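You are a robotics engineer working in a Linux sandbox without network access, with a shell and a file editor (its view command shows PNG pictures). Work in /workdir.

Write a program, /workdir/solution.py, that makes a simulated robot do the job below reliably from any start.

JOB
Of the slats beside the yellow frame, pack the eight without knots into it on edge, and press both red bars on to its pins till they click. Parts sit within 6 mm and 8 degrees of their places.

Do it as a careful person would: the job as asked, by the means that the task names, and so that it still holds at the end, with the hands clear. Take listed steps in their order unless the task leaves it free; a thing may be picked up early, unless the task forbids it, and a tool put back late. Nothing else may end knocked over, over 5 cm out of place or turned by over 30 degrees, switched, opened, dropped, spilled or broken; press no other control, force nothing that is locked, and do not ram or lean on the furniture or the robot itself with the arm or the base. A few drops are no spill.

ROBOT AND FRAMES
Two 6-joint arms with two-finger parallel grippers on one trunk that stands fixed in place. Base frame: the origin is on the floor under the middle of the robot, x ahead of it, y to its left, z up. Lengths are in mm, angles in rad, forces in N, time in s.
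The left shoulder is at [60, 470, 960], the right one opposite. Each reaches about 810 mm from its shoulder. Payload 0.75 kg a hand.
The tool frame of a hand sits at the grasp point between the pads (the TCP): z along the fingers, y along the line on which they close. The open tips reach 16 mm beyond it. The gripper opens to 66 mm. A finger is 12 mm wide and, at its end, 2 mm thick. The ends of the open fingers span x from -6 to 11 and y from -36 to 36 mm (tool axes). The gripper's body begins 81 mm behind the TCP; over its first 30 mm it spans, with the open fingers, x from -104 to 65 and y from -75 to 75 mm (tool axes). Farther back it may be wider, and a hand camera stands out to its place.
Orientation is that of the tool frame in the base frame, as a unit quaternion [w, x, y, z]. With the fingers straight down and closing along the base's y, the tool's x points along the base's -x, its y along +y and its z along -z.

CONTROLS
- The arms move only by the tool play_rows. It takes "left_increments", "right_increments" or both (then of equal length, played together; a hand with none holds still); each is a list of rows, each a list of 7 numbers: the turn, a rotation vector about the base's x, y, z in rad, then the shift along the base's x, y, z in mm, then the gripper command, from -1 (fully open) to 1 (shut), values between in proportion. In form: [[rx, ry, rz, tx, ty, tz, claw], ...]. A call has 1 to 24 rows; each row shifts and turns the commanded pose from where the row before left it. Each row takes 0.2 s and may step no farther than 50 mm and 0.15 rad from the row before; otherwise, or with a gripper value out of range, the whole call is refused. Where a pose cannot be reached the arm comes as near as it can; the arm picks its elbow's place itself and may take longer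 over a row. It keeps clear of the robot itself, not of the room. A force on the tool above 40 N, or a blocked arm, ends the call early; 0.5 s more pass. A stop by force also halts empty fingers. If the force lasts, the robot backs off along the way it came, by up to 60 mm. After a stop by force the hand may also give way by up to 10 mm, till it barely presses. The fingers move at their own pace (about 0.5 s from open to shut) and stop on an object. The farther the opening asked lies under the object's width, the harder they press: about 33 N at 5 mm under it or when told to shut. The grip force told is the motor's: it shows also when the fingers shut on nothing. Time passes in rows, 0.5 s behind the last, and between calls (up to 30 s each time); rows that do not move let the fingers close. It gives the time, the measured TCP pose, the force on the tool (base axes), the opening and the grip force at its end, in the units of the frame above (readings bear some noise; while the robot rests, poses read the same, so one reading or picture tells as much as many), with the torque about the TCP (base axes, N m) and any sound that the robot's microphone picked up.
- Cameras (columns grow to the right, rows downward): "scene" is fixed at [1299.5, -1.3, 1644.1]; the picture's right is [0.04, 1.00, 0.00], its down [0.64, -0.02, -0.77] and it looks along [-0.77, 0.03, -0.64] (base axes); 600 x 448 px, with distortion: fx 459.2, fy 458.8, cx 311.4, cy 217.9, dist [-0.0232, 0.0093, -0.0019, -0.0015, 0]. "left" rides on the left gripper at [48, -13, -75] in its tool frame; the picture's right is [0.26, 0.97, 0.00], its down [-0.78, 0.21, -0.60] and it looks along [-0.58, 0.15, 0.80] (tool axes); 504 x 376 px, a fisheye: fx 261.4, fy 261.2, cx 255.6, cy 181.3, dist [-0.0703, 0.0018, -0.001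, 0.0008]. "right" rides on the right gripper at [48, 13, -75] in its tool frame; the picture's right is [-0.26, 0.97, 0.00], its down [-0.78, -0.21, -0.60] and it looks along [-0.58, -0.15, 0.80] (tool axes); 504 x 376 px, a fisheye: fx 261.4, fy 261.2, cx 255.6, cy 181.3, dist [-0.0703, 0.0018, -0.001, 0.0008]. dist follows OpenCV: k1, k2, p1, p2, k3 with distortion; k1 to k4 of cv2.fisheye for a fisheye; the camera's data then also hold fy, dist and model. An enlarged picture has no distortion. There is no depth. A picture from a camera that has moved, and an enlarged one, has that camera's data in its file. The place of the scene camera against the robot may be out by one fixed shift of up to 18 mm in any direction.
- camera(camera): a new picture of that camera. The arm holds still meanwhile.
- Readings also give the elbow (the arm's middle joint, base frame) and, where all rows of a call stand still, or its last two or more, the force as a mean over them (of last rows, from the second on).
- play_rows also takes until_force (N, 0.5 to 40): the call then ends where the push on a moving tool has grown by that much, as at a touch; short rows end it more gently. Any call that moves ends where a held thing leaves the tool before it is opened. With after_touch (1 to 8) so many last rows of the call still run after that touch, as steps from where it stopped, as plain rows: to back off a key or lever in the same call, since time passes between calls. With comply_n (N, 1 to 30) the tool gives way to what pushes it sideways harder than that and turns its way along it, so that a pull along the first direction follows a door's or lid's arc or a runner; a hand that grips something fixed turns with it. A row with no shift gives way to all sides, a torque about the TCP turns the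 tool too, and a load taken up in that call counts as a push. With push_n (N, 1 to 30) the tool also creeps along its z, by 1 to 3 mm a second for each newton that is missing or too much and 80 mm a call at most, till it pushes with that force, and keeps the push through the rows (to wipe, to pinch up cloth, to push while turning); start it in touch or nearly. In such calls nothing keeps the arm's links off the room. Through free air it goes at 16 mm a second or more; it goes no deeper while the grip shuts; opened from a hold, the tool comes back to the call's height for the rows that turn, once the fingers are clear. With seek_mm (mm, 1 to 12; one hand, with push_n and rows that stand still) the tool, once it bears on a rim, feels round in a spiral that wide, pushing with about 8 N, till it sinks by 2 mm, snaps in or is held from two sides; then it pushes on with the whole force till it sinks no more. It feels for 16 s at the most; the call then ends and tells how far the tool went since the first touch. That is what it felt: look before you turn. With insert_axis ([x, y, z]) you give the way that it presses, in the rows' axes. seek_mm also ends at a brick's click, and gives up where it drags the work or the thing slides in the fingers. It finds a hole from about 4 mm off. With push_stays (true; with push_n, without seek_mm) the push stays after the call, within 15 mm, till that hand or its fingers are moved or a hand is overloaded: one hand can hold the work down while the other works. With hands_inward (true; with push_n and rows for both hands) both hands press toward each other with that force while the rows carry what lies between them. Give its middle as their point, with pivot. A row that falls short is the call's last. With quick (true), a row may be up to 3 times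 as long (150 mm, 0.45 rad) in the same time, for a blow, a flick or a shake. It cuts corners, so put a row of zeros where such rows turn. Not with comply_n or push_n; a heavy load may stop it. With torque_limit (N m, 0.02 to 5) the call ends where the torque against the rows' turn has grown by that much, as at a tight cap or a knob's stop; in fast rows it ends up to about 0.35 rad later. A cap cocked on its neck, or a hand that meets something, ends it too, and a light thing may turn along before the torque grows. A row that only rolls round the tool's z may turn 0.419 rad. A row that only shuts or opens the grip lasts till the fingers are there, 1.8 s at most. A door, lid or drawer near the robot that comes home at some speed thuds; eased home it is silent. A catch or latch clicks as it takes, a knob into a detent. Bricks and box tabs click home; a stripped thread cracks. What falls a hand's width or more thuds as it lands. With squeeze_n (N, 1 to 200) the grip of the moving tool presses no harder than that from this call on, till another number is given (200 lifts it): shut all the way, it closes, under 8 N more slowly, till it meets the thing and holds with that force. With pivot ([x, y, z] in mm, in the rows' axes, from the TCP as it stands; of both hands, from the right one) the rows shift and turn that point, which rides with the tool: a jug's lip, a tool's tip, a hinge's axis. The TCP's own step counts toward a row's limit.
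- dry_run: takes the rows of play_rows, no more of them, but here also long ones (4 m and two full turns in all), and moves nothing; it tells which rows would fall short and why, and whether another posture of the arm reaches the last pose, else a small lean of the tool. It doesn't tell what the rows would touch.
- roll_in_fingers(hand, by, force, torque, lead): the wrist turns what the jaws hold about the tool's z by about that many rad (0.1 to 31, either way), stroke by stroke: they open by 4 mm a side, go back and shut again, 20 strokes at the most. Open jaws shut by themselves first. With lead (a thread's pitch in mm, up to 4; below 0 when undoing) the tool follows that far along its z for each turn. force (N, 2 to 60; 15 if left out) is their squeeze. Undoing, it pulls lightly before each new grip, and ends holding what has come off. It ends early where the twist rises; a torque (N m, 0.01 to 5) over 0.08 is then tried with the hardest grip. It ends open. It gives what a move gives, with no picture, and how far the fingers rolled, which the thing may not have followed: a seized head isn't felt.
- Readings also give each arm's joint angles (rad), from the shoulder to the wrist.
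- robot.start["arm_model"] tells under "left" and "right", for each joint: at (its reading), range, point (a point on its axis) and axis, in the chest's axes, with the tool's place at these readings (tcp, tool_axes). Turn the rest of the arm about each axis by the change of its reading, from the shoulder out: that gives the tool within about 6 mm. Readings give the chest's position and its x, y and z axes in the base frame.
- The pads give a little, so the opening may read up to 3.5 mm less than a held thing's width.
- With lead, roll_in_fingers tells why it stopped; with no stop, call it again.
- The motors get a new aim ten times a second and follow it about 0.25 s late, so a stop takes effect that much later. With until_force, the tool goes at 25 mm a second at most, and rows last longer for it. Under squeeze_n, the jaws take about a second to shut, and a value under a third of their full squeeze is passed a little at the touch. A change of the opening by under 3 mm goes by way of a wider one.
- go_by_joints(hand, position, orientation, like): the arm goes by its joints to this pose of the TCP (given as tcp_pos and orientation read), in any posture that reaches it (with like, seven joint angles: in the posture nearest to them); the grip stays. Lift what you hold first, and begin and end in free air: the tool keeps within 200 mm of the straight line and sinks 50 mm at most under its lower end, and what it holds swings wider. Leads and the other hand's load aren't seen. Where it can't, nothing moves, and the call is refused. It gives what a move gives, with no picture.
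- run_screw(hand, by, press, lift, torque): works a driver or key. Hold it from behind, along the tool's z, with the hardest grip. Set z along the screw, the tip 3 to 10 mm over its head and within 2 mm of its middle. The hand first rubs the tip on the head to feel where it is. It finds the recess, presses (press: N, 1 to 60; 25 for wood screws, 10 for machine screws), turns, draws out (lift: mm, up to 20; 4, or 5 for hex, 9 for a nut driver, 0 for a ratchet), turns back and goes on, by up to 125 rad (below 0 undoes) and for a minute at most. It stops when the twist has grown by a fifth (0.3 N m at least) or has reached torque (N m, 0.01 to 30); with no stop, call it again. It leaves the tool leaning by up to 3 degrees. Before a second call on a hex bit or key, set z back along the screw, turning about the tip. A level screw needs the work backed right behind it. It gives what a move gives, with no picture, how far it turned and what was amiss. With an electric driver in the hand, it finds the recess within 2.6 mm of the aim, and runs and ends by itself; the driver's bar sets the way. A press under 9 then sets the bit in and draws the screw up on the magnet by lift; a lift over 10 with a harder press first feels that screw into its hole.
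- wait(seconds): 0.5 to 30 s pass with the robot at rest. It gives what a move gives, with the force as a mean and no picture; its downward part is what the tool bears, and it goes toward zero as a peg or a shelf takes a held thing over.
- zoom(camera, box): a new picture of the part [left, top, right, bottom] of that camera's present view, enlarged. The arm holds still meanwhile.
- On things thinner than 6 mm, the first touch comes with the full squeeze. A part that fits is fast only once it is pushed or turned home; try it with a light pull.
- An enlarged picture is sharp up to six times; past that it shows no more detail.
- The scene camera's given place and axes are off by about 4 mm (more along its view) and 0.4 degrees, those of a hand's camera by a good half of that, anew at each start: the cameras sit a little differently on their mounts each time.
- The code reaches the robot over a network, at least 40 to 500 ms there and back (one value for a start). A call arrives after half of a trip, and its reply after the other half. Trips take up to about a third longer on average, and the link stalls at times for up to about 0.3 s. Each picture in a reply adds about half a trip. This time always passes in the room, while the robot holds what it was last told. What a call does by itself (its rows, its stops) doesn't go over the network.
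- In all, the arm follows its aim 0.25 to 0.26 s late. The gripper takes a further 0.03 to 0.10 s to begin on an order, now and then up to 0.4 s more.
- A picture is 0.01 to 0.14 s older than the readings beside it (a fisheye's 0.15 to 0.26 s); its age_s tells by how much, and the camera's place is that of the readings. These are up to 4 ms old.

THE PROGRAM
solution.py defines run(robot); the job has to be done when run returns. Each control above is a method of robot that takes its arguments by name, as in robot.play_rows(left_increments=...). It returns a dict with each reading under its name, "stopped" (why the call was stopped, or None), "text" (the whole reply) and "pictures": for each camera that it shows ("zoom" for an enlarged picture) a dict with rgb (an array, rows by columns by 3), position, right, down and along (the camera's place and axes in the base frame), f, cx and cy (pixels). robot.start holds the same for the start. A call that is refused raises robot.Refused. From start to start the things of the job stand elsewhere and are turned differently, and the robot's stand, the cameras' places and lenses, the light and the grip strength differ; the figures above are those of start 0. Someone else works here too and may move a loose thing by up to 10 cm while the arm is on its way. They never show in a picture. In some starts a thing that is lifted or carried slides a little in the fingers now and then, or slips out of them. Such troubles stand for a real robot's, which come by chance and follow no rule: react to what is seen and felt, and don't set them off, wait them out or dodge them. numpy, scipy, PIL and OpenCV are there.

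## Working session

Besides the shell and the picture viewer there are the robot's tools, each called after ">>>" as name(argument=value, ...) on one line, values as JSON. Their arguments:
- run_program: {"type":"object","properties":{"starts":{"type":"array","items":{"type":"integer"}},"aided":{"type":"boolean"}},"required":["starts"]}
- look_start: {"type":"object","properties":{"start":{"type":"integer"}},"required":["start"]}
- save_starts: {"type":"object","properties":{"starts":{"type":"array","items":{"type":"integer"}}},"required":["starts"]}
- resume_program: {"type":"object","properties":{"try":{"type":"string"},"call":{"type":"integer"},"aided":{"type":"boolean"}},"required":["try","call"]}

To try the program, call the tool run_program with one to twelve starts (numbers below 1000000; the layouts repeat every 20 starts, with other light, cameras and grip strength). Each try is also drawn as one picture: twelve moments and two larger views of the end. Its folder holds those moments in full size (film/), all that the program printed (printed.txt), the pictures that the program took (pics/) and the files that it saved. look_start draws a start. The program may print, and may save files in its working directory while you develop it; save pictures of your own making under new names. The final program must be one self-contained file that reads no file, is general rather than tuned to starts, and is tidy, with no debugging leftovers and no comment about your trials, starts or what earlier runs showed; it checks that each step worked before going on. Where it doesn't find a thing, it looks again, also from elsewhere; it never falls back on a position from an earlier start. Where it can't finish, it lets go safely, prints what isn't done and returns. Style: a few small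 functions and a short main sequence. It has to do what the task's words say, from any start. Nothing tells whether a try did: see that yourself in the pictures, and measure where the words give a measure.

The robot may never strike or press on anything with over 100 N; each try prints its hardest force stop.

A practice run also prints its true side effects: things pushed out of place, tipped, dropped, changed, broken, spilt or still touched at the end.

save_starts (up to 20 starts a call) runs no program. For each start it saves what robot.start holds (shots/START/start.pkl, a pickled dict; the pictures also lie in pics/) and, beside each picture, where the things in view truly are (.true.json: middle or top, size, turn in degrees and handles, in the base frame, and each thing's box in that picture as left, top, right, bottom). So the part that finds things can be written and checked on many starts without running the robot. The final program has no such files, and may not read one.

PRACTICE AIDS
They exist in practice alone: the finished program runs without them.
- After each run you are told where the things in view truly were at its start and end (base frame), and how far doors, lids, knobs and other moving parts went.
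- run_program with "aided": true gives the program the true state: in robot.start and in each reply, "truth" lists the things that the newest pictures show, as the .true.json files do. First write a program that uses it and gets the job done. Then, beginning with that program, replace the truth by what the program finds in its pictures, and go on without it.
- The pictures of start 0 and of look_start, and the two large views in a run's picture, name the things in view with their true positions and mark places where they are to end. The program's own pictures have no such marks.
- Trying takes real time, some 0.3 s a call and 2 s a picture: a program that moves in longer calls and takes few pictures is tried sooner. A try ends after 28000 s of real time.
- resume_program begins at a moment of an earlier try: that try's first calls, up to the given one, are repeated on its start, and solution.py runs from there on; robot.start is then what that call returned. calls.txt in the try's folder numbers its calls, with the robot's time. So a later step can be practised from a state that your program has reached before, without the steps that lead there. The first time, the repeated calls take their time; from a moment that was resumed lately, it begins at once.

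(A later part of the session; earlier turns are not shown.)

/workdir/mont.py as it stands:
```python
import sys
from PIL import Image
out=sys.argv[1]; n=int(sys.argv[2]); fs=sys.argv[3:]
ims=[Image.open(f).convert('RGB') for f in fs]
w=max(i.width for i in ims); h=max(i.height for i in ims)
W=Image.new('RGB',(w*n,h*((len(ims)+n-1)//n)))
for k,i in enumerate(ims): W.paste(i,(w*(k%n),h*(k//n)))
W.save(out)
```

>>> run_program(starts=[0], aided=true)

```text
start 0: the program ran to its end; ended at 70 s after 65 calls; force stops 0; side effects: none; picture: runs/004_start0/film.png
truly, at the start (base frame, mm): pack frame middle [504.0, 97.0, 840.0], turned -95.0 degrees; clean short slat middle [560.0, 239.0, 807.0], turned -2.0 degrees; clean short slat middle [524.0, 321.0, 807.0], turned 1.0 degrees; clean short slat middle [541.0, 464.0, 807.0], turned -4.0 degrees; clean short slat middle [486.0, 554.0, 807.0], turned 1.0 degrees; clean short slat middle [480.0, -57.0, 807.0], turned -3.0 degrees; clean short slat middle [502.0, -218.0, 807.0], turned 4.0 degrees; clean short slat middle [505.0, -294.0, 807.0], turned 1.0 degrees; clean short slat middle [485.0, -380.0, 807.0], turned -10.0 degrees; keeper bar middle [454.0, 647.0, 808.0], turned -18.0 degrees; keeper bar middle [518.0, -496.0, 808.0], turned 10.0 degrees; knotty short slat middle [504.0, 392.0, 807.0], turned 0.0 degrees; knotty short slat middle [503.0, -130.0, 807.0], turned 1.0 degrees; meter on key middle [678.0, -170.0, 825.0], slid to -0.0 (shut 0.0, open 2.0)
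truly, at the end (base frame, mm): pack frame middle [504.0, 97.0, 840.0], turned -95.0 degrees; clean short slat middle [560.0, 239.0, 807.0], turned -2.0 degrees; clean short slat middle [524.0, 321.0, 807.0], turned 1.0 degrees; clean short slat middle [541.0, 464.0, 807.0], turned -4.0 degrees; clean short slat middle [486.0, 554.0, 807.0], turned 1.0 degrees; clean short slat middle [480.0, -57.0, 807.0], turned -3.0 degrees; clean short slat middle [502.0, -218.0, 807.0], turned 4.0 degrees; clean short slat middle [505.0, -294.0, 807.0], turned 1.0 degrees; clean short slat middle [485.0, -380.0, 807.0], turned -10.0 degrees; keeper bar middle [454.0, 647.0, 808.0], turned -18.0 degrees; keeper bar middle [518.0, -496.0, 808.0], turned 10.0 degrees; knotty short slat middle [503.0, -130.0, 807.0], turned 1.0 degrees; knotty short slat middle [504.0, 392.0, 807.0], turned 0.0 degrees; meter on key middle [678.0, -170.0, 825.0], slid to -0.0 (shut 0.0, open 2.0); moisture meter middle [710.0, -170.0, 813.0], turned -90.0 degrees; rubber stamp middle [680.0, -260.0, 839.0], turned -82.0 degrees
truly, parts that move: meter on key slides from 0 (shut) to 2 (open) mm: -0 at the start, -0 to -0 on the way, -0 at the end
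]
left t 37.5 cmd [484.  97. 964.] err [-1.7  0.4 -8.4] [ 0.52  0.32 -0.25] F [-3.0, 3.9, -1.7] w 66.1 None []
left t 38.6 cmd [484.  97. 966.] err [ -2.    0.9 -10.5] [ 0.74  0.43 -0.2 ] F [-2.4, 2.8, -3.1] w 66.1 None []
left t 39.6 cmd [484.  97. 965.] err [-1.5  1.3 -9.2] [ 0.76  0.43 -0.31] F [-3.6, 4.1, -3.4] w 66.1 None []
left t 40.7 cmd [484.  97. 964.] err [-1.4  1.2 -7.8] [ 0.76  0.43 -0.31] F [-2.9, 3.0, -2.6] w 66.1 None []
left t 41.8 cmd [484.  97. 963.] err [-1.2  0.9 -6.5] [ 0.63  0.32 -0.22] F [2.2, -2.2, 0.7] w 66.1 None []
left t 42.8 cmd [484.  97. 962.] err [-0.5  0.4 -5.4] [ 0.41  0.07 -0.27] F [4.1, -5.1, 2.2] w 66.1 None []
left t 43.9 cmd [484.  97. 960.] err [-0.4  0.3 -3.5] [ 0.41  0.07 -0.27] F [2.0, -1.7, 0.6] w 66.1 None []
left t 44.9 cmd [484.  97. 956.] err [-0.3 -0.3 -2. ] [ 0.2  -0.04 -0.43] F [3.7, -5.5, 2.3] w 66.1 None []
left t 46.0 cmd [484.  97. 960.] err [-0.8  0.5 -6.4] [ 0.43  0.07 -0.38] F [1.5, -1.4, -0.8] w 66.1 None []
left t 47.3 cmd [484.  97. 910.] err [-0.6 -0.1  3.9] [-0.29 -0.26 -0.29] F [1.3, -0.7, 3.0] w 66.1 None []
left t 49.0 cmd [484. 147. 910.] err [ 0.1  1.8 -9.3] [0.67 0.66 0.14] F [8.4, -7.5, -0.7] w 66.1 None []
left t 50.8 cmd [484.  97. 910.] err [-3.3  3.6 -2.6] [ 0.2   0.19 -0.43] F [-7.8, 8.2, -0.8] w 66.1 None []
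left t 52.8 cmd [444.  97. 950.] err [-2.8  2.6 -2.5] [ 0.11 -0.23  0.01] F [-8.7, 9.9, -2.9] w 66.1 None []
left t 55.2 cmd [444.  97. 950.] err [ -0.1   1.  -12.2] [ 0.9   0.88 -0.2 ] F [6.7, -9.4, -0.6] w 66.1 None []
left t 57.5 cmd [444.  97. 950.] err [  0.6   0.5 -10. ] [ 1.01  0.88 -0.09] F [7.0, -7.8, -1.3] w 66.1 None []
left t 60.7 cmd [444.  97. 950.] err [-0.8  3.6 -2.4] [ 0.72 -0.37 -0.46] F [-6.2, 9.7, -1.5] w 66.1 None []
left t 63.1 cmd [444.  97. 950.] err [ -0.3   0.1 -10.9] [ 1.05  0.3  -0.28] F [7.2, -8.6, -0.9] w 66.1 None []
left t 65.7 cmd [444.  97. 950.] err [ -0.4   0.3 -10.9] [ 1.05  0.3  -0.28] F [4.2, -8.4, -0.9] w 0.0 None []
left t 68.1 cmd [444.  97. 950.] err [ -0.5   0.5 -10.7] [ 1.01  0.3  -0.17] F [6.2, -9.0, -1.6] w 16.0 None []
2.20 times; it has an f, cx and cy of its own {'position': array([362.2,  84.9, 975. ]), 'right': array([-0.21,  0.97, -0.13]), 'down': array([0.31, 0.19, 0.93]), 'along': array([ 0.93,  0.16, -0.34]), 'f': 576.0, 'cx': 267.9, 'cy': 322.1, 'age_s': 0.21}
left hand would fall short: row 1 (row 1: the arm is stretched; short by 118.0 mm and 0.0 rad; no clear posture reaches the last pose from here)
73.65196084976196
```

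```bash
cd /workdir; d=$(ls -d runs/* | tail -1); ls $d $d/pics; cat $d/printed.txt
```

```text
runs/004_start0:
calls.txt
film
film.png
log.pkl
pics
printed.txt
solution.py

runs/004_start0/pics:
000_left.json
000_left.png
000_right.json
000_right.png
000_scene.json
000_scene.png
006_left.json
006_left.png
053_left.json
053_left.png
056_left.json
056_left.png
058_left.json
058_left.png
060_left.json
060_left.png
063_left.json
063_left.png
065_left.json
065_left.png
068_left.json
068_left.png
070_left.json
070_left.png
072_left.json
072_left.png
075_left.json
075_left.png
076_zoom.json
076_zoom.png
left t 0.9 cmd [ 367.2  198.7 1019.9] err [0.2 0.4 0. ] [ 0.11 -0.11 -0.  ] F [-0.4, 0.8, -0.4] w 66.1 None []
clock: 0.9
left_tcp_pos: [367.4, 199.1, 1019.9]
left_orientation: [-0.005, 0.002, 1.0, 0.007]
left_contact_force: [-0.4, 0.8, -0.4]
left_mean force: [-0.42, 1.0, -0.35]
left_moment: [-0.05, 0.05, -0.01]
left_grip_width: 66.1
left_grasp_force: 0.0
left_joint angles: [0.724, 0.187, 0.0, 1.464, -0.003, 1.508, 0.721]
left_elbow: [147.3, 393.4, 1243.0]
right_tcp_pos: [311.7, -165.2, 1072.1]
right_orientation: [-0.005, -0.002, 1.0, -0.005]
right_contact_force: [1.0, 0.7, -0.1]
right_mean force: [0.03, 0.54, -0.06]
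right_moment: [-0.02, -0.07, -0.02]
right_grip_width: 66.0
right_grasp_force: 0.0
right_joint angles: [0.88, 0.134, 0.0, 1.361, 0.002, 1.662, 0.876]
right_elbow: [123.1, -395.4, 1249.4]
left joints allow a turn about the tool's z of: [3.665, -2.269]
chest position: [0.1, 0.2, 959.8]
chest axes: [[1.0, 0.0, 0.0], [0.0, 1.0, 0.0], [0.0, 0.0, 1.0]]
['stopped', 'text', 'clock', 'left_tcp_pos', 'left_orientation', 'left_contact_force', 'left_mean force', 'left_moment', 'left_grip_width', 'left_grasp_force', 'left_joint angles', 'left_elbow', 'right_tcp_pos', 'right_orientation', 'right_contact_force', 'right_mean force', 'right_moment', 'right_grip_width', 'right_grasp_force', 'right_joint angles', 'right_elbow', "left joints allow a turn about the tool's z of", 'chest position', 'chest axes', 'truth', 'pictures']
left t 2.0 cmd [ 367.2  198.7 1019.9] err [0.2 0.3 0. ] [ 0.11 -0.11 -0.  ] F [-1.6, 1.3, -0.8] w 66.1 None []
left t 3.0 cmd [ 367.2  198.7 1019.9] err [0.2 0.3 0.1] [ 0.11 -0.11 -0.  ] F [-0.4, 0.9, 0.7] w 66.1 None []
left t 5.2 cmd [484.  97. 960.] err [-1.5  4.5 -4.8] [ 0.49  0.77 -0.13] F [-7.9, 8.2, -0.5] w 66.1 None []
left t 6.8 cmd [484.  97. 960.] err [ 0.   4.2 -4.3] [ 0.38  0.19 -0.16] F [-4.5, 3.5, 0.6] w 66.1 None []
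left t 7.8 cmd [484.  97. 960.] err [ 0.   4.1 -4.3] [ 0.38  0.19 -0.16] F [-4.1, 4.0, 0.4] w 66.1 None []
left t 9.1 cmd [485.  97. 960.] err [-0.3  3.3 -3.6] [ 0.25  0.07 -0.07] F [-4.2, 4.8, -0.7] w 66.1 None []
left t 10.1 cmd [486.  97. 960.] err [-1.2  3.2 -3.6] [ 0.25  0.07 -0.07] F [-4.7, 5.6, -0.4] w 66.1 None []
left t 11.2 cmd [487.  97. 960.] err [-2.1  3.  -3.7] [ 0.25  0.07 -0.07] F [-7.8, 9.0, -2.5] w 66.1 None []
left t 12.2 cmd [488.  97. 960.] err [-2.3  2.3 -3.4] [ 0.14 -0.04 -0.09] F [-8.3, 9.0, -1.8] w 66.1 None []
left t 13.3 cmd [490.  97. 960.] err [-3.   1.  -2.8] [ 0.18  0.07 -0.31] F [-8.7, 9.9, -2.6] w 66.1 None []
left t 14.3 cmd [489.  97. 960.] err [-1.8  1.  -2.7] [ 0.18 -0.04 -0.31] F [-7.2, 8.4, -1.8] w 66.1 None []
left t 15.4 cmd [488.  97. 960.] err [-0.7  0.9 -2.6] [ 0.18 -0.04 -0.31] F [-2.6, 2.9, 0.6] w 66.1 None []
left t 16.4 cmd [487.  97. 960.] err [ 0.3  0.9 -2.7] [ 0.18 -0.04 -0.31] F [1.1, -2.2, 1.5] w 66.1 None []
left t 17.5 cmd [486.  97. 960.] err [ 1.1  1.  -3.1] [ 0.16 -0.04 -0.2 ] F [4.3, -4.9, 2.2] w 66.1 None []
left t 18.5 cmd [484.  97. 960.] err [ 0.5  0.7 -6. ] [ 0.38  0.32 -0.16] F [6.7, -5.9, 1.9] w 66.1 None []
left t 19.6 cmd [480.  97. 960.] err [  1.2   0.8 -10.5] [ 0.72  0.66 -0.09] F [9.4, -10.2, 0.9] w 66.1 None []
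left t 20.6 cmd [484.  97. 960.] err [ -2.8   0.8 -10.3] [ 0.74  0.66 -0.2 ] F [-4.1, 4.0, -3.6] w 66.1 None []
left t 21.7 cmd [484.  98. 960.] err [ -2.5  -0.1 -10. ] [ 0.74  0.66 -0.2 ] F [-2.3, 0.0, -2.2] w 66.1 None []
left t 22.8 cmd [484.  99. 960.] err [-1.6 -0.1 -9.8] [ 0.74  0.55 -0.2 ] F [1.8, -2.5, -0.2] w 66.1 None []
left t 23.8 cmd [484. 100. 960.] err [-1.3 -0.9 -9.7] [ 0.74  0.55 -0.2 ] F [5.2, -6.5, 0.5] w 66.1 None []
left t 24.9 cmd [484. 101. 960.] err [-0.2 -1.1 -9.5] [ 0.74  0.43 -0.2 ] F [7.7, -9.5, 0.8] w 66.1 None []
left t 25.9 cmd [484. 103. 960.] err [ -0.2  -1.3 -11.9] [ 0.88  0.66 -0.29] F [9.7, -11.0, 0.7] w 66.1 None []
left t 27.0 cmd [484. 102. 960.] err [ -0.4  -0.1 -12.1] [ 0.88  0.66 -0.29] F [9.3, -10.0, 0.8] w 66.1 None []
left t 28.0 cmd [484. 101. 960.] err [ -0.4   0.9 -12. ] [ 0.88  0.66 -0.29] F [1.4, -2.8, -2.0] w 66.1 None []
left t 29.1 cmd [484. 100. 960.] err [ -0.4   1.9 -11.7] [ 0.88  0.66 -0.29] F [2.9, -1.6, -1.4] w 66.1 None []
left t 30.2 cmd [484.  99. 960.] err [ -1.2   2.2 -11.6] [ 0.85  0.66 -0.18] F [-1.8, 3.4, -2.9] w 66.1 None []
left t 31.2 cmd [484.  97. 960.] err [-1.   2.6 -8.6] [ 0.74  0.55 -0.2 ] F [-5.4, 5.2, -3.0] w 66.1 None []
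left t 32.3 cmd [484.  93. 960.] err [-1.4  2.8 -2.9] [ 0.29  0.07 -0.29] F [-7.5, 9.0, -2.2] w 66.1 None []
left t 33.3 cmd [484.  97. 960.] err [-1.2 -1.2 -4.2] [ 0.29  0.07 -0.29] F [4.8, -5.2, 1.3] w 66.1 None []
left t 34.4 cmd [484.  97. 961.] err [-1.2 -1.  -5.4] [ 0.29  0.07 -0.29] F [1.7, -2.0, 0.9] w 66.1 None []
left t 35.4 cmd [484.  97. 962.] err [-1.2 -0.9 -6.4] [ 0.41  0.07 -0.27] F [1.0, 0.2, -1.3] w 66.1 None []
left t 36.5 cmd [484.  97. 963.] err [-1.5 -0.5 -7.3] [ 0.41  0.19 -0.27] F [-0.7, 0.1, -0.7] w 66.1 None []
left t 37.5 cmd [484.  97. 964.] err [-1.7  0.4 -8.4] [ 0.52  0.32 -0.25] F [-3.0, 3.9, -1.7] w 66.1 None []
left t 38.6 cmd [484.  97. 966.] err [ -2.    0.9 -10.5] [ 0.74  0.43 -0.2 ] F [-2.4, 2.8, -3.1] w 66.1 None []
left t 39.6 cmd [484.  97. 965.] err [-1.5  1.3 -9.2] [ 0.76  0.43 -0.31] F [-3.6, 4.1, -3.4] w 66.1 None []
left t 40.7 cmd [484.  97. 964.] err [-1.4  1.2 -7.8] [ 0.76  0.43 -0.31] F [-2.9, 3.0, -2.6] w 66.1 None []
left t 41.8 cmd [484.  97. 963.] err [-1.2  0.9 -6.5] [ 0.63  0.32 -0.22] F [2.2, -2.2, 0.7] w 66.1 None []
left t 42.8 cmd [484.  97. 962.] err [-0.5  0.4 -5.4] [ 0.41  0.07 -0.27] F [4.1, -5.1, 2.2] w 66.1 None []
left t 43.9 cmd [484.  97. 960.] err [-0.4  0.3 -3.5] [ 0.41  0.07 -0.27] F [2.0, -1.7, 0.6] w 66.1 None []
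left t 44.9 cmd [484.  97. 956.] err [-0.3 -0.3 -2. ] [ 0.2  -0.04 -0.43] F [3.7, -5.5, 2.3] w 66.1 None []
left t 46.0 cmd [484.  97. 960.] err [-0.8  0.5 -6.4] [ 0.43  0.07 -0.38] F [1.5, -1.4, -0.8] w 66.1 None []
left t 47.3 cmd [484.  97. 910.] err [-0.6 -0.1  3.9] [-0.29 -0.26 -0.29] F [1.3, -0.7, 3.0] w 66.1 None []
left t 49.0 cmd [484. 147. 910.] err [ 0.1  1.8 -9.3] [0.67 0.66 0.14] F [8.4, -7.5, -0.7] w 66.1 None []
left t 50.8 cmd [484.  97. 910.] err [-3.3  3.6 -2.6] [ 0.2   0.19 -0.43] F [-7.8, 8.2, -0.8] w 66.1 None []
left t 52.8 cmd [444.  97. 950.] err [-2.8  2.6 -2.5] [ 0.11 -0.23  0.01] F [-8.7, 9.9, -2.9] w 66.1 None []
left t 55.2 cmd [444.  97. 950.] err [ -0.1   1.  -12.2] [ 0.9   0.88 -0.2 ] F [6.7, -9.4, -0.6] w 66.1 None []
left t 57.5 cmd [444.  97. 950.] err [  0.6   0.5 -10. ] [ 1.01  0.88 -0.09] F [7.0, -7.8, -1.3] w 66.1 None []
left t 60.7 cmd [444.  97. 950.] err [-0.8  3.6 -2.4] [ 0.72 -0.37 -0.46] F [-6.2, 9.7, -1.5] w 66.1 None []
left t 63.1 cmd [444.  97. 950.] err [ -0.3   0.1 -10.9] [ 1.05  0.3  -0.28] F [7.2, -8.6, -0.9] w 66.1 None []
left t 65.7 cmd [444.  97. 950.] err [ -0.4   0.3 -10.9] [ 1.05  0.3  -0.28] F [4.2, -8.4, -0.9] w 0.0 None []
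left t 68.1 cmd [444.  97. 950.] err [ -0.5   0.5 -10.7] [ 1.01  0.3  -0.17] F [6.2, -9.0, -1.6] w 16.0 None []
2.20 times; it has an f, cx and cy of its own {'position': array([362.2,  84.9, 975. ]), 'right': array([-0.21,  0.97, -0.13]), 'down': array([0.31, 0.19, 0.93]), 'along': array([ 0.93,  0.16, -0.34]), 'f': 576.0, 'cx': 267.9, 'cy': 322.1, 'age_s': 0.21}
left hand would fall short: row 1 (row 1: the arm is stretched; short by 118.0 mm and 0.0 rad; no clear posture reaches the last pose from here)
73.65196084976196
```

```bash
cd /workdir; python3 mont.py pics/a.png 3 runs/004_start0/pics/{006,053,060,063,065,068,072,075}_left.png runs/004_start0/pics/076_zoom.png
```

```text
(no output)
```

View /workdir/pics/a.png

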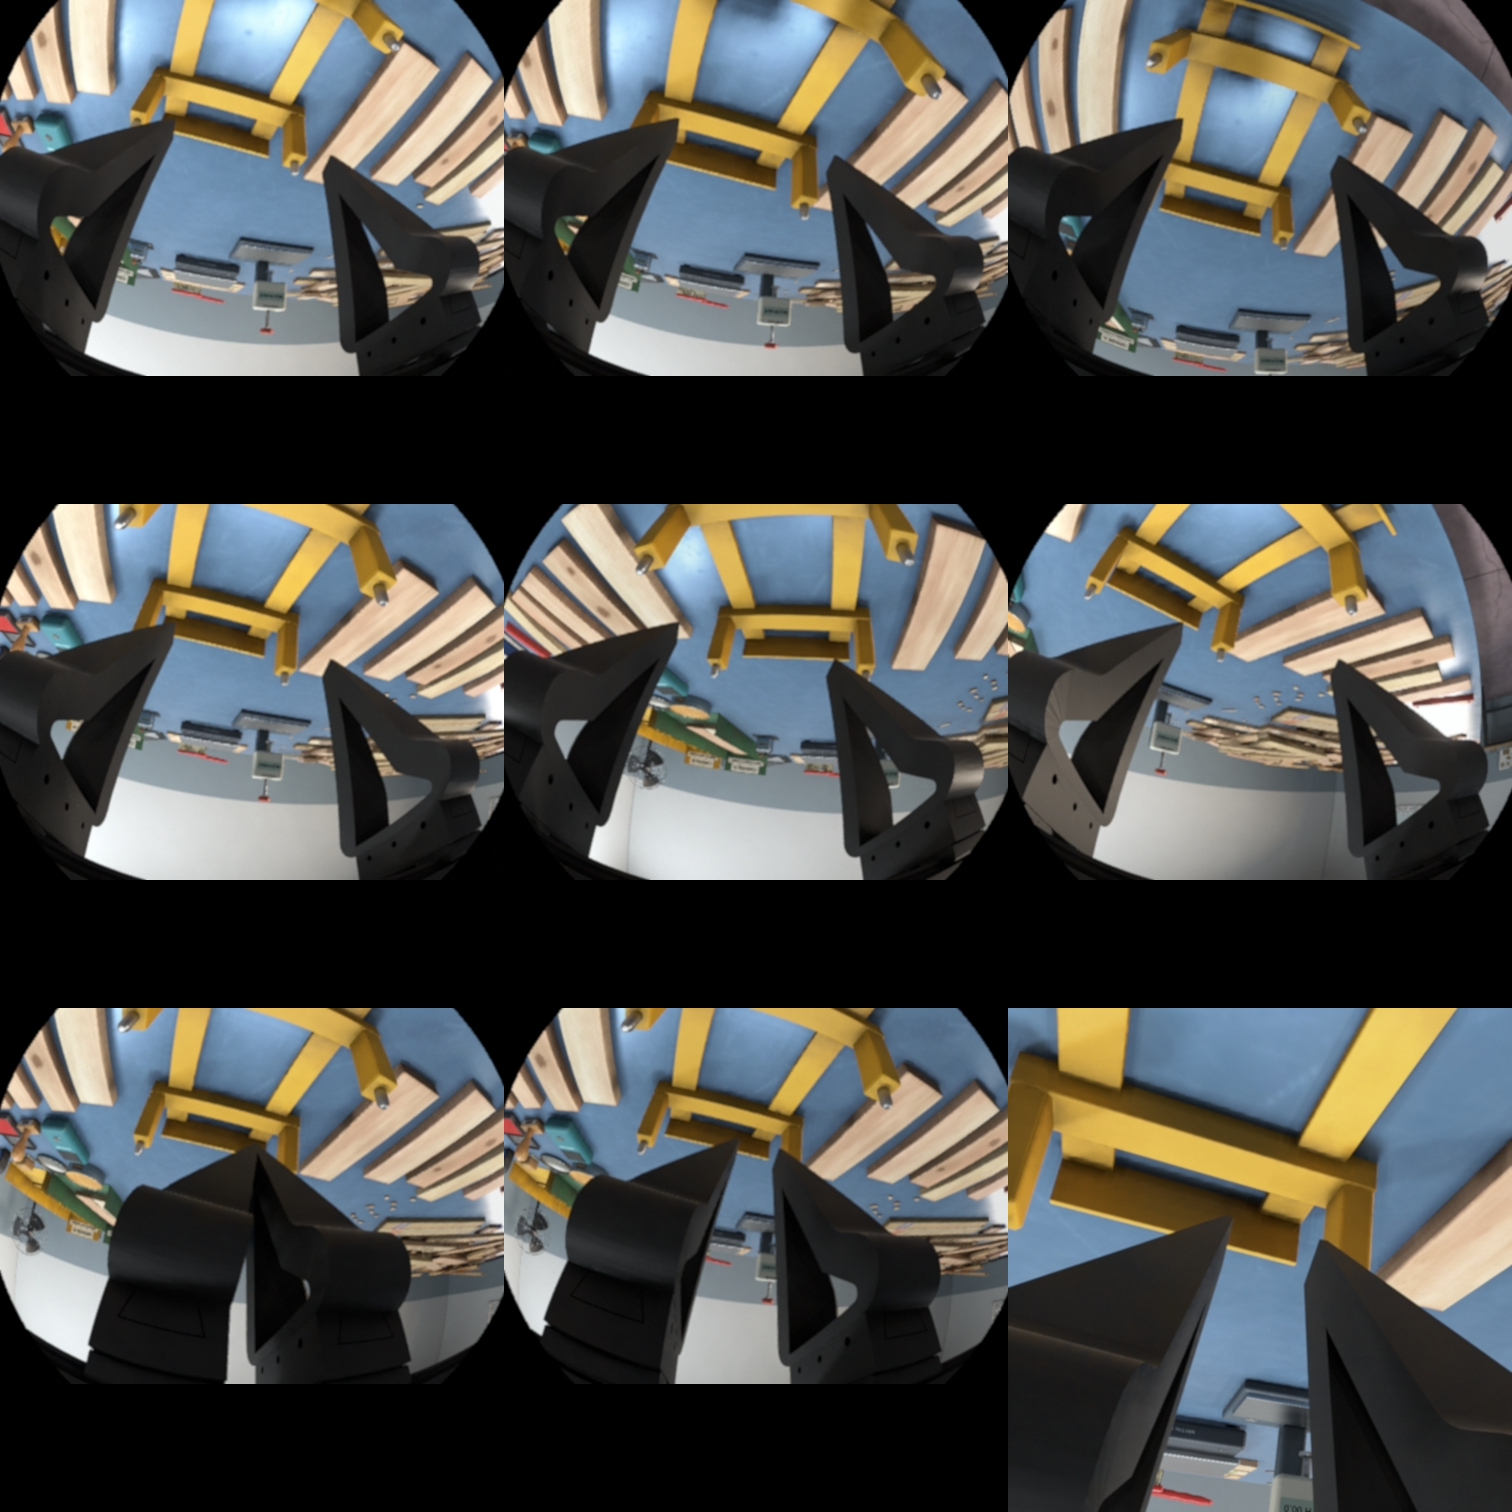

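```bash
cd /workdir; cat > dev/vis0.py <<'EOF'
import cv2, itertools
import numpy as np
from scipy.spatial.transform import Rotation as Rot
def rot(v): return Rot.from_rotvec(v).as_matrix()
def rv(R): return Rot.from_matrix(R).as_rotvec()
def make(p=(0,0,0),R=np.eye(3)):
    T=np.eye(4); T[:3,:3]=R; T[:3,3]=p; return T
def apply(T,p): return p@T[:3,:3].T+T[:3,3]
inv=np.linalg.inv
def box(x0,x1,y0,y1,z0,z1): return np.sort([[x0,y0,z0],[x1,y1,z1]],axis=0).astype(float)
FRAME=[box(s*56,s*80,-78,78,0,14.5) for s in(1,-1)]+[box(-114,114,s*38.5,s*62,0,4) for s in(1,-1)]+\
  [box(s*114,s*117,-62,62,0,29) for s in(1,-1)]+[box(s*57,s*79,t*62.5,t*78,14.5,65.5) for s in(1,-1) for t in(1,-1)]
class View:
    def __init__(s,pic):
        s.pic=pic; s.rgb=pic['rgb'].astype(np.float32)
        A=np.array([pic['right'],pic['down'],pic['along']],float).T
        s.T=make(pic['position'],Rot.from_matrix(A).as_matrix())
    def project(s,p):
        c=(p-s.T[:3,3])@s.T[:3,:3]; pic=s.pic; k=pic.get('dist')
        if pic.get('model')=='fisheye':
            r=np.hypot(c[...,0],c[...,1])+1e-9; t=np.arctan2(r,c[...,2])
            xy=c[...,:2]*(t*(1+k[0]*t**2+k[1]*t**4+k[2]*t**6+k[3]*t**8)/r)[...,None]
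        else:
            xy=c[...,:2]/np.maximum(c[...,2:],1)
            if k is not None:
                x,y=xy[...,0],xy[...,1]; q=x*x+y*y; g=1+k[0]*q+k[1]*q*q+k[4]*q**3
                xy=np.stack([x*g+2*k[2]*x*y+k[3]*(q+2*x*x),y*g+k[2]*(q+2*y*y)+2*k[3]*x*y],-1)
        return xy*[pic['f'],pic.get('fy',pic['f'])]+[pic['cx'],pic['cy']]
    def sample(s,uv):
        uv=uv.astype(np.float32)
        return cv2.remap(s.rgb,uv[...,0],uv[...,1],cv2.INTER_LINEAR,borderMode=cv2.BORDER_CONSTANT)
def edges(boxes,step=4):
    P,D,O=[],[],[]
    for b in boxes:
        for a in range(3):
            i,j=(a+1)%3,(a+2)%3
            n=max(1,int((b[1,a]-b[0,a])/step))
            for u,v in itertools.product((0,1),(0,1)):
                p=np.zeros((n,3)); p[:,a]=b[0,a]+(np.arange(n)+.5)/n*(b[1,a]-b[0,a]); p[:,i]=b[u,i]; p[:,j]=b[v,j]
                o=np.zeros(3); o[i]=2*u-1; o[j]=2*v-1
                P.append(p); D.append(np.tile(np.eye(3)[a],(n,1))); O.append(np.tile(o,(n,1)))
    return map(np.vstack,(P,D,O))
def hits(boxes,eye,p,upto=1.):
    b=np.array(boxes); d=(p-eye)[:,None,:]; d=np.where(np.abs(d)<1e-9,1e-9,d)
    t0=(b[None,:,0]-eye)/d; t1=(b[None,:,1]-eye)/d
    near=np.minimum(t0,t1).max(-1); far=np.maximum(t0,t1).min(-1)
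    return ((near<far)&(far>0)&(near<upto)).any(1)
def yellow(c):
    return np.clip(((np.minimum(c[...,0],c[...,1])-c[...,2])/(c.sum(-1)+30)-.09)/.06,0,1)
def outline(view,boxes,T,step=4):
    P,D,O=edges(boxes,step); eye=apply(inv(T),view.T[:3,3])
    ray=P-eye; N=np.cross(ray,D); N/=np.linalg.norm(N,axis=1)[:,None]+1e-9; N*=np.sign((N*O).sum(1))[:,None]
    keep=~hits(boxes,eye,P+1.2*N,9)&hits(boxes,eye,P-.3*N,9)
    return P[keep],D[keep],N[keep]
def fit(view,boxes,T,colour,reaches=(20,12,8,5,3,3),dbg=None):
    for reach in reaches:
        P,D,N=outline(view,boxes,T); p=apply(T,P); uv=view.project(p)
        t=view.project(p+D@T[:3,:3].T)-uv; n=np.stack([-t[:,1],t[:,0]],1); n/=np.linalg.norm(n,axis=1)[:,None]+1e-9
        n*=np.sign(((view.project(p+N@T[:3,:3].T)-uv)*n).sum(1))[:,None]
        s=np.arange(-reach-3,reach+3.1,.5)
        c=view.sample(uv[:,None]+s[None,:,None]*n[:,None]); m=colour(c)
        g=np.linalg.norm(c[:,2:]-c[:,:-2],axis=-1)[:,5:-5]
        lit=c.max(-1)>55
        w=np.clip(m[:,:-12]-m[:,12:],0,1)*lit[:,12:]
        sc=g*w*np.exp(-.5*(s[6:-6]/reach)**2)
        k=np.clip(sc.argmax(1),1,sc.shape[1]-2); i=np.arange(len(k))
        a,b,d=g[i,k-1],g[i,k],g[i,k+1]
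        off=s[6:-6][k]+.5*np.clip((a-d)/(2*(a-2*b+d)-1e-6),-1,1)
        ok=sc[i,k]>5
        G=np.stack([((view.project(p+e*.1)-uv)*n).sum(1)*10 for e in np.eye(3)],1)
        J=np.hstack([np.cross(p-T[:3,3],G),G])[ok]; r=off[ok]; x=np.zeros(6)
        for it in range(8):
            W=1/(1+((r-J@x)/max(.5,reach/4))**2)
            x=np.linalg.solve(J.T@(J*W[:,None])+np.diag([300]*3+[.01]*3),J.T@(W*r))
        T=make(T[:3,3]+x[3:],rot(x[:3])@T[:3,:3])
    e=r-J@x
    if dbg is not None: dbg.append((uv,uv+off[:,None]*n,ok))
    return T,(np.abs(e)<1).sum(),np.median(np.abs(e))
def draw(view,dbg,k=2):
    im=cv2.resize(view.pic['rgb'],None,fx=k,fy=k,interpolation=cv2.INTER_CUBIC)
    for uv,q,ok in dbg:
        for a,b,o in zip(uv,q,ok):
            cv2.circle(im,tuple(int(v) for v in (a+.5)*k),1,(0,255,0) if o else (255,0,0),-1)
    return im
EOF
cat > dev/t1.py <<'EOF'
import sys,pickle; sys.path.insert(0,'dev')
from vis0 import *
from PIL import Image
np.set_printoptions(precision=2,suppress=True,linewidth=200)
log=pickle.load(open('runs/004_start0/log.pkl','rb'))
F=make([504,97,800],rot([0,0,np.radians(-5)]))
ims=[]
for m,r in log:
    v=View(r['pictures']['left']); dbg=[]
    T,n,e=fit(v,FRAME,F,yellow,(30,30,20,20,12,12,8,5,3,3),dbg)
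    X=F@inv(T); tcp=np.array(m['left_tcp_pos'])
    print(n,round(e,2),'tcp err',apply(X,tcp)-tcp,'rot',np.degrees(rv(X[:3,:3])),m['left_joint angles'])
    ims.append(draw(v,dbg,1))
Image.fromarray(np.vstack([np.hstack(ims[:3]),np.hstack(ims[3:6]),np.hstack(ims[6:9])])).save('pics/a.png')
print([k for k in r])
EOF
python3 dev/t1.py
```

```text
322 0.48 tcp err [-5.19  5.98 -3.1 ] rot [0.86 1.82 0.22] [0.817, 0.562, 0.0, 1.15, -0.307, 1.18, 0.894]
257 0.55 tcp err [-4.53  4.66 -3.68] rot [1.43 1.43 0.6 ] [0.822, 0.595, 0.0, 1.237, -0.333, 1.047, 0.948]
216 0.49 tcp err [-4.    7.72 -3.01] rot [0.29 1.78 0.51] [0.749, 0.501, 0.0, 1.442, -0.335, 0.944, 0.911]
244 0.57 tcp err [-3.94  5.83 -3.07] rot [0.96 1.72 0.49] [0.822, 0.592, 0.0, 1.265, -0.335, 1.033, 0.949]
433 0.52 tcp err [-4.59  5.89  1.65] rot [ 0.39  2.12 -0.24] [0.799, 0.599, 0.0, 1.065, -0.077, 1.407, 0.81]
292 0.54 tcp err [-1.92  7.2  -5.2 ] rot [1.31 1.59 1.2 ] [0.939, 0.44, 0.0, 1.478, -0.59, 0.951, 1.213]
301 0.46 tcp err [-0.65 12.33 -5.95] rot [-0.01  1.62  0.55] [0.838, 0.335, 0.0, 1.634, -0.312, 0.648, 0.534]
258 0.66 tcp err [-2.41  4.98 -2.23] rot [0.43 2.34 1.16] [0.983, 0.593, 0.0, 1.192, -0.625, 1.346, 1.611]
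294 0.55 tcp err [-2.16  6.71 -5.25] rot [1.48 1.51 1.23] [0.944, 0.44, 0.0, 1.475, -0.599, 0.955, 1.22]
274 0.53 tcp err [-1.93  8.34 -5.  ] rot [0.89 1.64 1.1 ] [0.944, 0.438, 0.0, 1.478, -0.599, 0.953, 1.22]
279 0.54 tcp err [-1.91  7.76 -5.15] rot [1.03 1.52 1.2 ] [0.944, 0.438, 0.0, 1.48, -0.6, 0.953, 1.223]
['stopped', 'text', 'taken', 'truth', 'pictures']
```

View /workdir/pics/a.png

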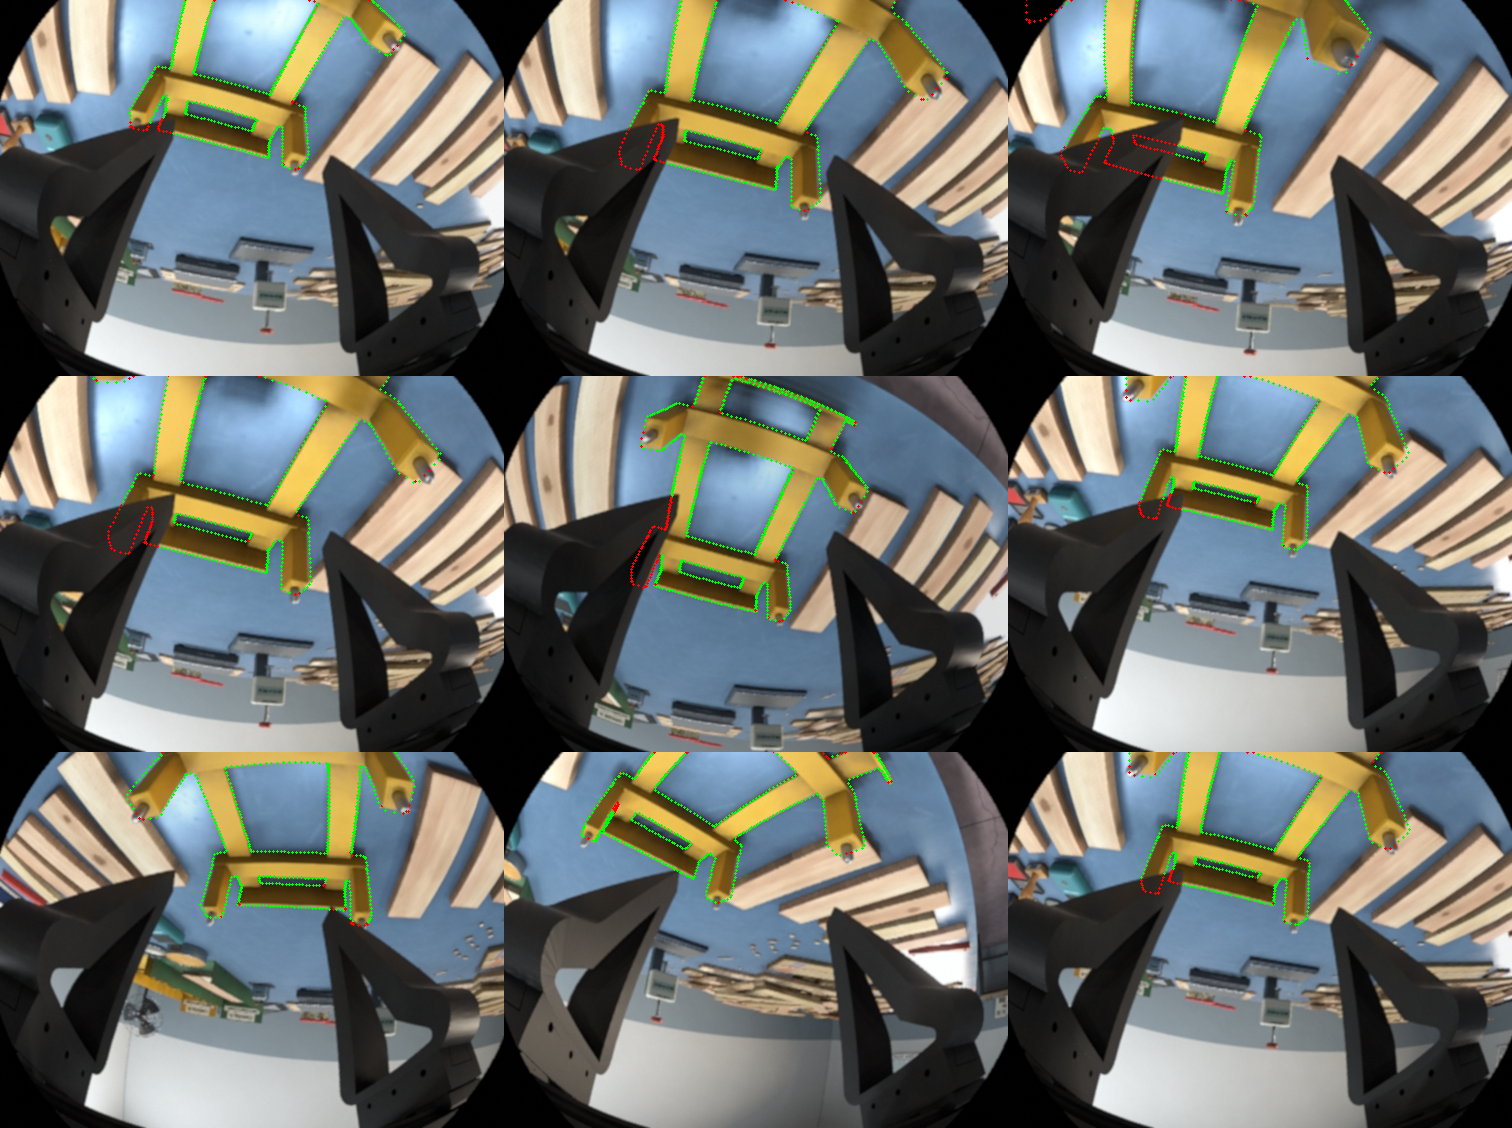

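```bash
cd /workdir; cat > dev/t2.py <<'EOF'
import sys,pickle,json; sys.path.insert(0,'dev')
from vis0 import *
import vis0
from PIL import Image
from scipy.optimize import least_squares
np.set_printoptions(precision=2,suppress=True,linewidth=200)
def load(f):
    d=json.load(open(f+'.json')); d['rgb']=np.array(Image.open(f+'.png').convert('RGB')); return d
names='bx0 bx1 bz wx wy wz ry0 ry1 rz px0 px1 py0 py1 pz by'.split()
v0=np.array([56,80,14.5,114,62,29,38.5,62,4,57,79,62.5,78,65.5,78.])
def model(v):
    bx0,bx1,bz,wx,wy,wz,ry0,ry1,rz,px0,px1,py0,py1,pz,by=v
    return [box(s*bx0,s*bx1,-by,by,0,bz) for s in(1,-1)]+[box(-wx,wx,s*ry0,s*ry1,0,rz) for s in(1,-1)]+[box(s*wx,s*117,-wy,wy,0,wz) for s in(1,-1)]+[box(s*px0,s*px1,t*py0,t*py1,bz,pz) for s in(1,-1) for t in(1,-1)]
views=[];Ts=[]
for s,(x,y,a) in {0:(504,97,-5),5:(529,79,3),8:(387,82,-2)}.items():
    v=View(load(f'runs/003_start{s}/pics/001_zoom')); T=make([x,y,800],rot([0,0,np.radians(a)]))
    T,n,e=fit(v,FRAME,T,yellow,(60,60,40,40,30,30,20,20,12,12,8,5,3,3)); print(n,e,T[:3,3],np.degrees(rv(T[:3,:3]))); views.append(v);Ts.append(T)
nz=len(views)
log=pickle.load(open('runs/004_start0/log.pkl','rb'))
for m,r in log[:8]:
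    v=View(r['pictures']['left']); T,n,e=fit(v,FRAME,make([504,97,800],rot([0,0,np.radians(-5)])),yellow,(30,30,20,20,12,12,8,5,3,3)); views.append(v);Ts.append(T)
for sel in (range(nz),range(nz,len(views))):
  vv=v0.copy()
  for it in range(3):
    B=np.array(model(vv)); data=[]
    for i in sel:
        v=views[i]; dbg=[]; T,n,e=fit(v,B,Ts[i],yellow,(3,3,3),None); Ts[i]=T
        fit(v,B,T,yellow,(3,),dbg); uv,q,ok=dbg[0]
        P,D,N=outline(v,B,T); t=v.project(apply(T,P+D))-uv; n=np.stack([-t[:,1],t[:,0]],1); n/=np.linalg.norm(n,axis=1)[:,None]
        n*=np.sign(((v.project(apply(T,P+N))-uv)*n).sum(1))[:,None]
        fr=(P[:,None]-B[None,:,0])/(B[:,1]-B[:,0])[None]; on=(((fr>-1e-6)&(fr<1+1e-6)).all(-1))&((np.abs(fr-.5)>.5-1e-6).sum(-1)>=2); k=on.argmax(1)
        data.append((v,T,k[ok],fr[np.arange(len(P)),k][ok],q[ok],n[ok]))
    def res(x):
        B=np.array(model(x[:15])); out=[(x[:15]-v0)*.05]
        for j,(v,T,k,fr,q,n) in enumerate(data):
            y=x[18+6*j:24+6*j]; P=B[k,0]+fr*(B[k,1]-B[k,0])
            out.append(((v.project(apply(make(T[:3,3]+y[3:],rot(y[:3])@T[:3,:3]),P))+x[16:18]-q)*n).sum(1)+x[15])
        return np.concatenate(out+[x[16:18]*(1e3 if sel[0]==0 else .01)])
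    r=least_squares(res,np.r_[vv,0,0,0,np.zeros(6*len(data))],loss='cauchy',f_scale=.4); vv=r.x[:15]
  print({k:round(float(a),1) for k,a in zip(names,vv)},r.x[15:18],np.median(np.abs(r.fun)))
EOF
python3 dev/t2.py
```

```text
594 0.43835803928625233 [504.91  96.71 801.32] [-0.07 -0.22 -4.78]
314 0.5197461217625358 [526.27  79.16 810.28] [-0.18 -0.34  2.96]
295 0.6054434103033628 [382.95  78.58 803.99] [ 0.04  0.05 -2.53]
{'bx0': 56.9, 'bx1': 79.9, 'bz': 15.2, 'wx': 114.2, 'wy': 61.9, 'wz': 29.2, 'ry0': 38.4, 'ry1': 62.0, 'rz': 4.8, 'px0': 58.8, 'px1': 77.9, 'py0': 62.4, 'py1': 78.0, 'pz': 65.8, 'by': 78.0} [ 0.33 -0.   -0.  ] 0.20528274029639904
{'bx0': 56.7, 'bx1': 79.7, 'bz': 13.8, 'wx': 114.0, 'wy': 61.2, 'wz': 24.3, 'ry0': 39.5, 'ry1': 62.8, 'rz': 0.1, 'px0': 58.4, 'px1': 78.4, 'py0': 63.6, 'py1': 76.3, 'pz': 64.4, 'by': 77.0} [0.65 0.12 2.09] 0.20049299189147107
```

```bash
cd /workdir; cat > dev/kin0.py <<'EOF'
JOINTS=[0,1,3,4,5,6]
DOWN=np.diag([-1.,1,-1])
def pose(r,h):
    q=r[h+'_orientation']
    return make(r[h+'_tcp_pos'],Rot.from_quat([*q[1:],q[0]]).as_matrix())
class Chain:
    def __init__(s,start,h):
        m=start['arm_model'][h]; c=np.array([0,0,960.])
        s.at,s.range,s.axis=(np.array(m[k],float)[JOINTS] for k in('at','range','axis'))
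        s.axis/=np.linalg.norm(s.axis,axis=1)[:,None]
        s.point=np.array(m['point'])[JOINTS]+c
        s.tool=make(m['tcp']+c,Rot.from_matrix(np.array(m['tool_axes']).T).as_matrix())
    def fk(s,q):
        T=np.eye(4); A=[];P=[]
        for R,a,p in zip(rot(s.axis*(q-s.at)[:,None]),s.axis,s.point):
            A.append(T[:3,:3]@a); P.append(apply(T,p)); T=T@make(p-R@p,R)
        T=T@s.tool
        return T,np.hstack([A,np.cross(A,T[:3,3]-np.array(P))]).T
    def ik(s,T,q):
        W=np.array([200,200,200,1,1,1.])
        for i in range(60):
            X,J=s.fk(q); e=np.r_[rv(T[:3,:3]@X[:3,:3].T),T[:3,3]-X[:3,3]]*W
            if np.abs(e).max()<.02: return q
            J=J*W[:,None]; d=np.linalg.solve(J.T@J+25*np.eye(6),J.T@e)
            q=q+d*min(1,.4/np.abs(d).max())
        return None
class Arm:
    def __init__(s,robot,h):
        s.robot,s.h=robot,h; s.T=pose(robot.start,h); s.g=-1; s.r=robot.start; s.ch=Chain(robot.start,h); s.log=[]
        s.q=s.ch.ik(s.T,s.joints())
    def joints(s): return np.array(s.r[s.h+'_joint angles'])[JOINTS]
    def goq(s,q,g=None,still=0,speed=1,**kw):
        if g is not None: s.g=g
        n=int(max(1,np.ceil(np.abs((q-s.q)*[1.6,1.6,1.3,1,1,1]).max()/.07/speed)))
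        rows=[]
        for i in range(1,n+1):
            T=s.ch.fk(s.q+(q-s.q)*i/n)[0]
            rows.append([*map(float,rv(T[:3,:3]@s.T[:3,:3].T)),*map(float,T[:3,3]-s.T[:3,3]),s.g]); s.T=T
        rows+=[[0,0,0,0,0,0,s.g]]*still
        while rows:
            s.r=s.robot.play_rows(**{s.h+'_increments':rows[:24]},**kw); rows=rows[24:]
        s.q=q; s.log.append((q,s.T,{k:v for k,v in s.r.items() if k not in('text','pictures')}))
        if s.r['stopped']: print('STOPPED',s.r['stopped'])
    def go(s,T,**kw):
        q=s.ch.ik(T,s.q); assert q is not None,T
        s.goq(q,**kw)
def truth(r,name): return [t for t in r['truth'] if name in t['name']]
EOF
(echo "import pickle,time"; cat dev/vis0.py dev/kin0.py) > solution.py; cat >> solution.py <<'EOF'
np.set_printoptions(precision=2,suppress=True,linewidth=200)
def run(robot):
    L=Arm(robot,'left'); Rr=Arm(robot,'right'); shots=[]
    f=np.array(truth(robot.start,'frame')[0]['centre']); sv=View(robot.start['pictures']['scene'])
    def zoomat(p,w):
        u,v=sv.project(np.array(p,float)); w=w*sv.pic['f']/np.linalg.norm(p-sv.T[:3,3])
        return robot.zoom(camera='scene',box=[int(u-w),int(v-w*.75),int(u+w),int(v+w*.75)])
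    hand=[]
    for yaw,pitch in[(0,-.7),(1.57,0),(-1.57,0)]:
        L.go(make([450,230,1000],rot([0,pitch,0])@rot([0,0,yaw])@DOWN) if yaw==0 else make([450,230,1000],rot([0,-.65,0])@rot([0,0,yaw*.999])@DOWN),g=0)
        hand.append((L.r,zoomat(apply(pose(L.r,'left'),np.array([0,0,-60.])),160)))
    rng=np.random.default_rng(1)
    for A,sg in((L,1),(Rr,-1)):
        if A is Rr: L.go(make([330,400,1020],DOWN))
        k=0
        while k<14:
            p=f+[rng.uniform(-130,-20),sg*rng.uniform(0,110),rng.uniform(90,190)]
            R=rot([-sg*rng.uniform(-.1,.7),0,0])@rot([0,-rng.uniform(-.2,.3),0])@rot([0,0,rng.uniform(-1.2,1.2)])@DOWN
            q=A.ch.ik(make(p,R),A.q)
            if q is None or q[2]<.4 or abs(q[4])<.3 or np.abs(q[[3,5]]).max()>2.5: continue
            k+=1; A.goq(q,g=-1,still=2)
            shots.append((A.h,A.r,robot.camera(camera=A.h),robot.zoom(camera=A.h,box=[70,0,434,272]) if k<4 else None))
    Rr.go(make([330,-300,1020],DOWN))
    L.go(make([f[0]-40,f[1]+30,960],rot([0,-.3,0])@DOWN),g=1)
    q0=L.q.copy()
    for d in[.03,.004,.004,-.004,-.004,-.004,-.004,-.004,-.004,-.004,-.004,-.02,.03,-.02,.015,-.01]:
        L.goq(L.q+d*np.array([1,-1,1,1,1,1]))
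    # push the near beam toward the robot
    L.go(make([f[0]-10,f[1],880],rot([0,-.1,0])@DOWN)); L.go(make([f[0]-10,f[1],828],rot([0,-.1,0])@DOWN)); print(L.r['left_tcp_pos'])
    for i in range(6):
        L.go(make(L.T[:3,3]+[-20,0,0],L.T[:3,:3]),speed=.5); print(L.r['left_tcp_pos'],L.r['left_contact_force'],truth(robot.camera(camera='scene'),'frame'))
    L.go(make(L.T[:3,3]+[10,0,120],L.T[:3,:3]))
    pickle.dump((robot.start,hand,shots,L.log,Rr.log),open('log.pkl','wb'))
EOF
```

```text
(no output)
```

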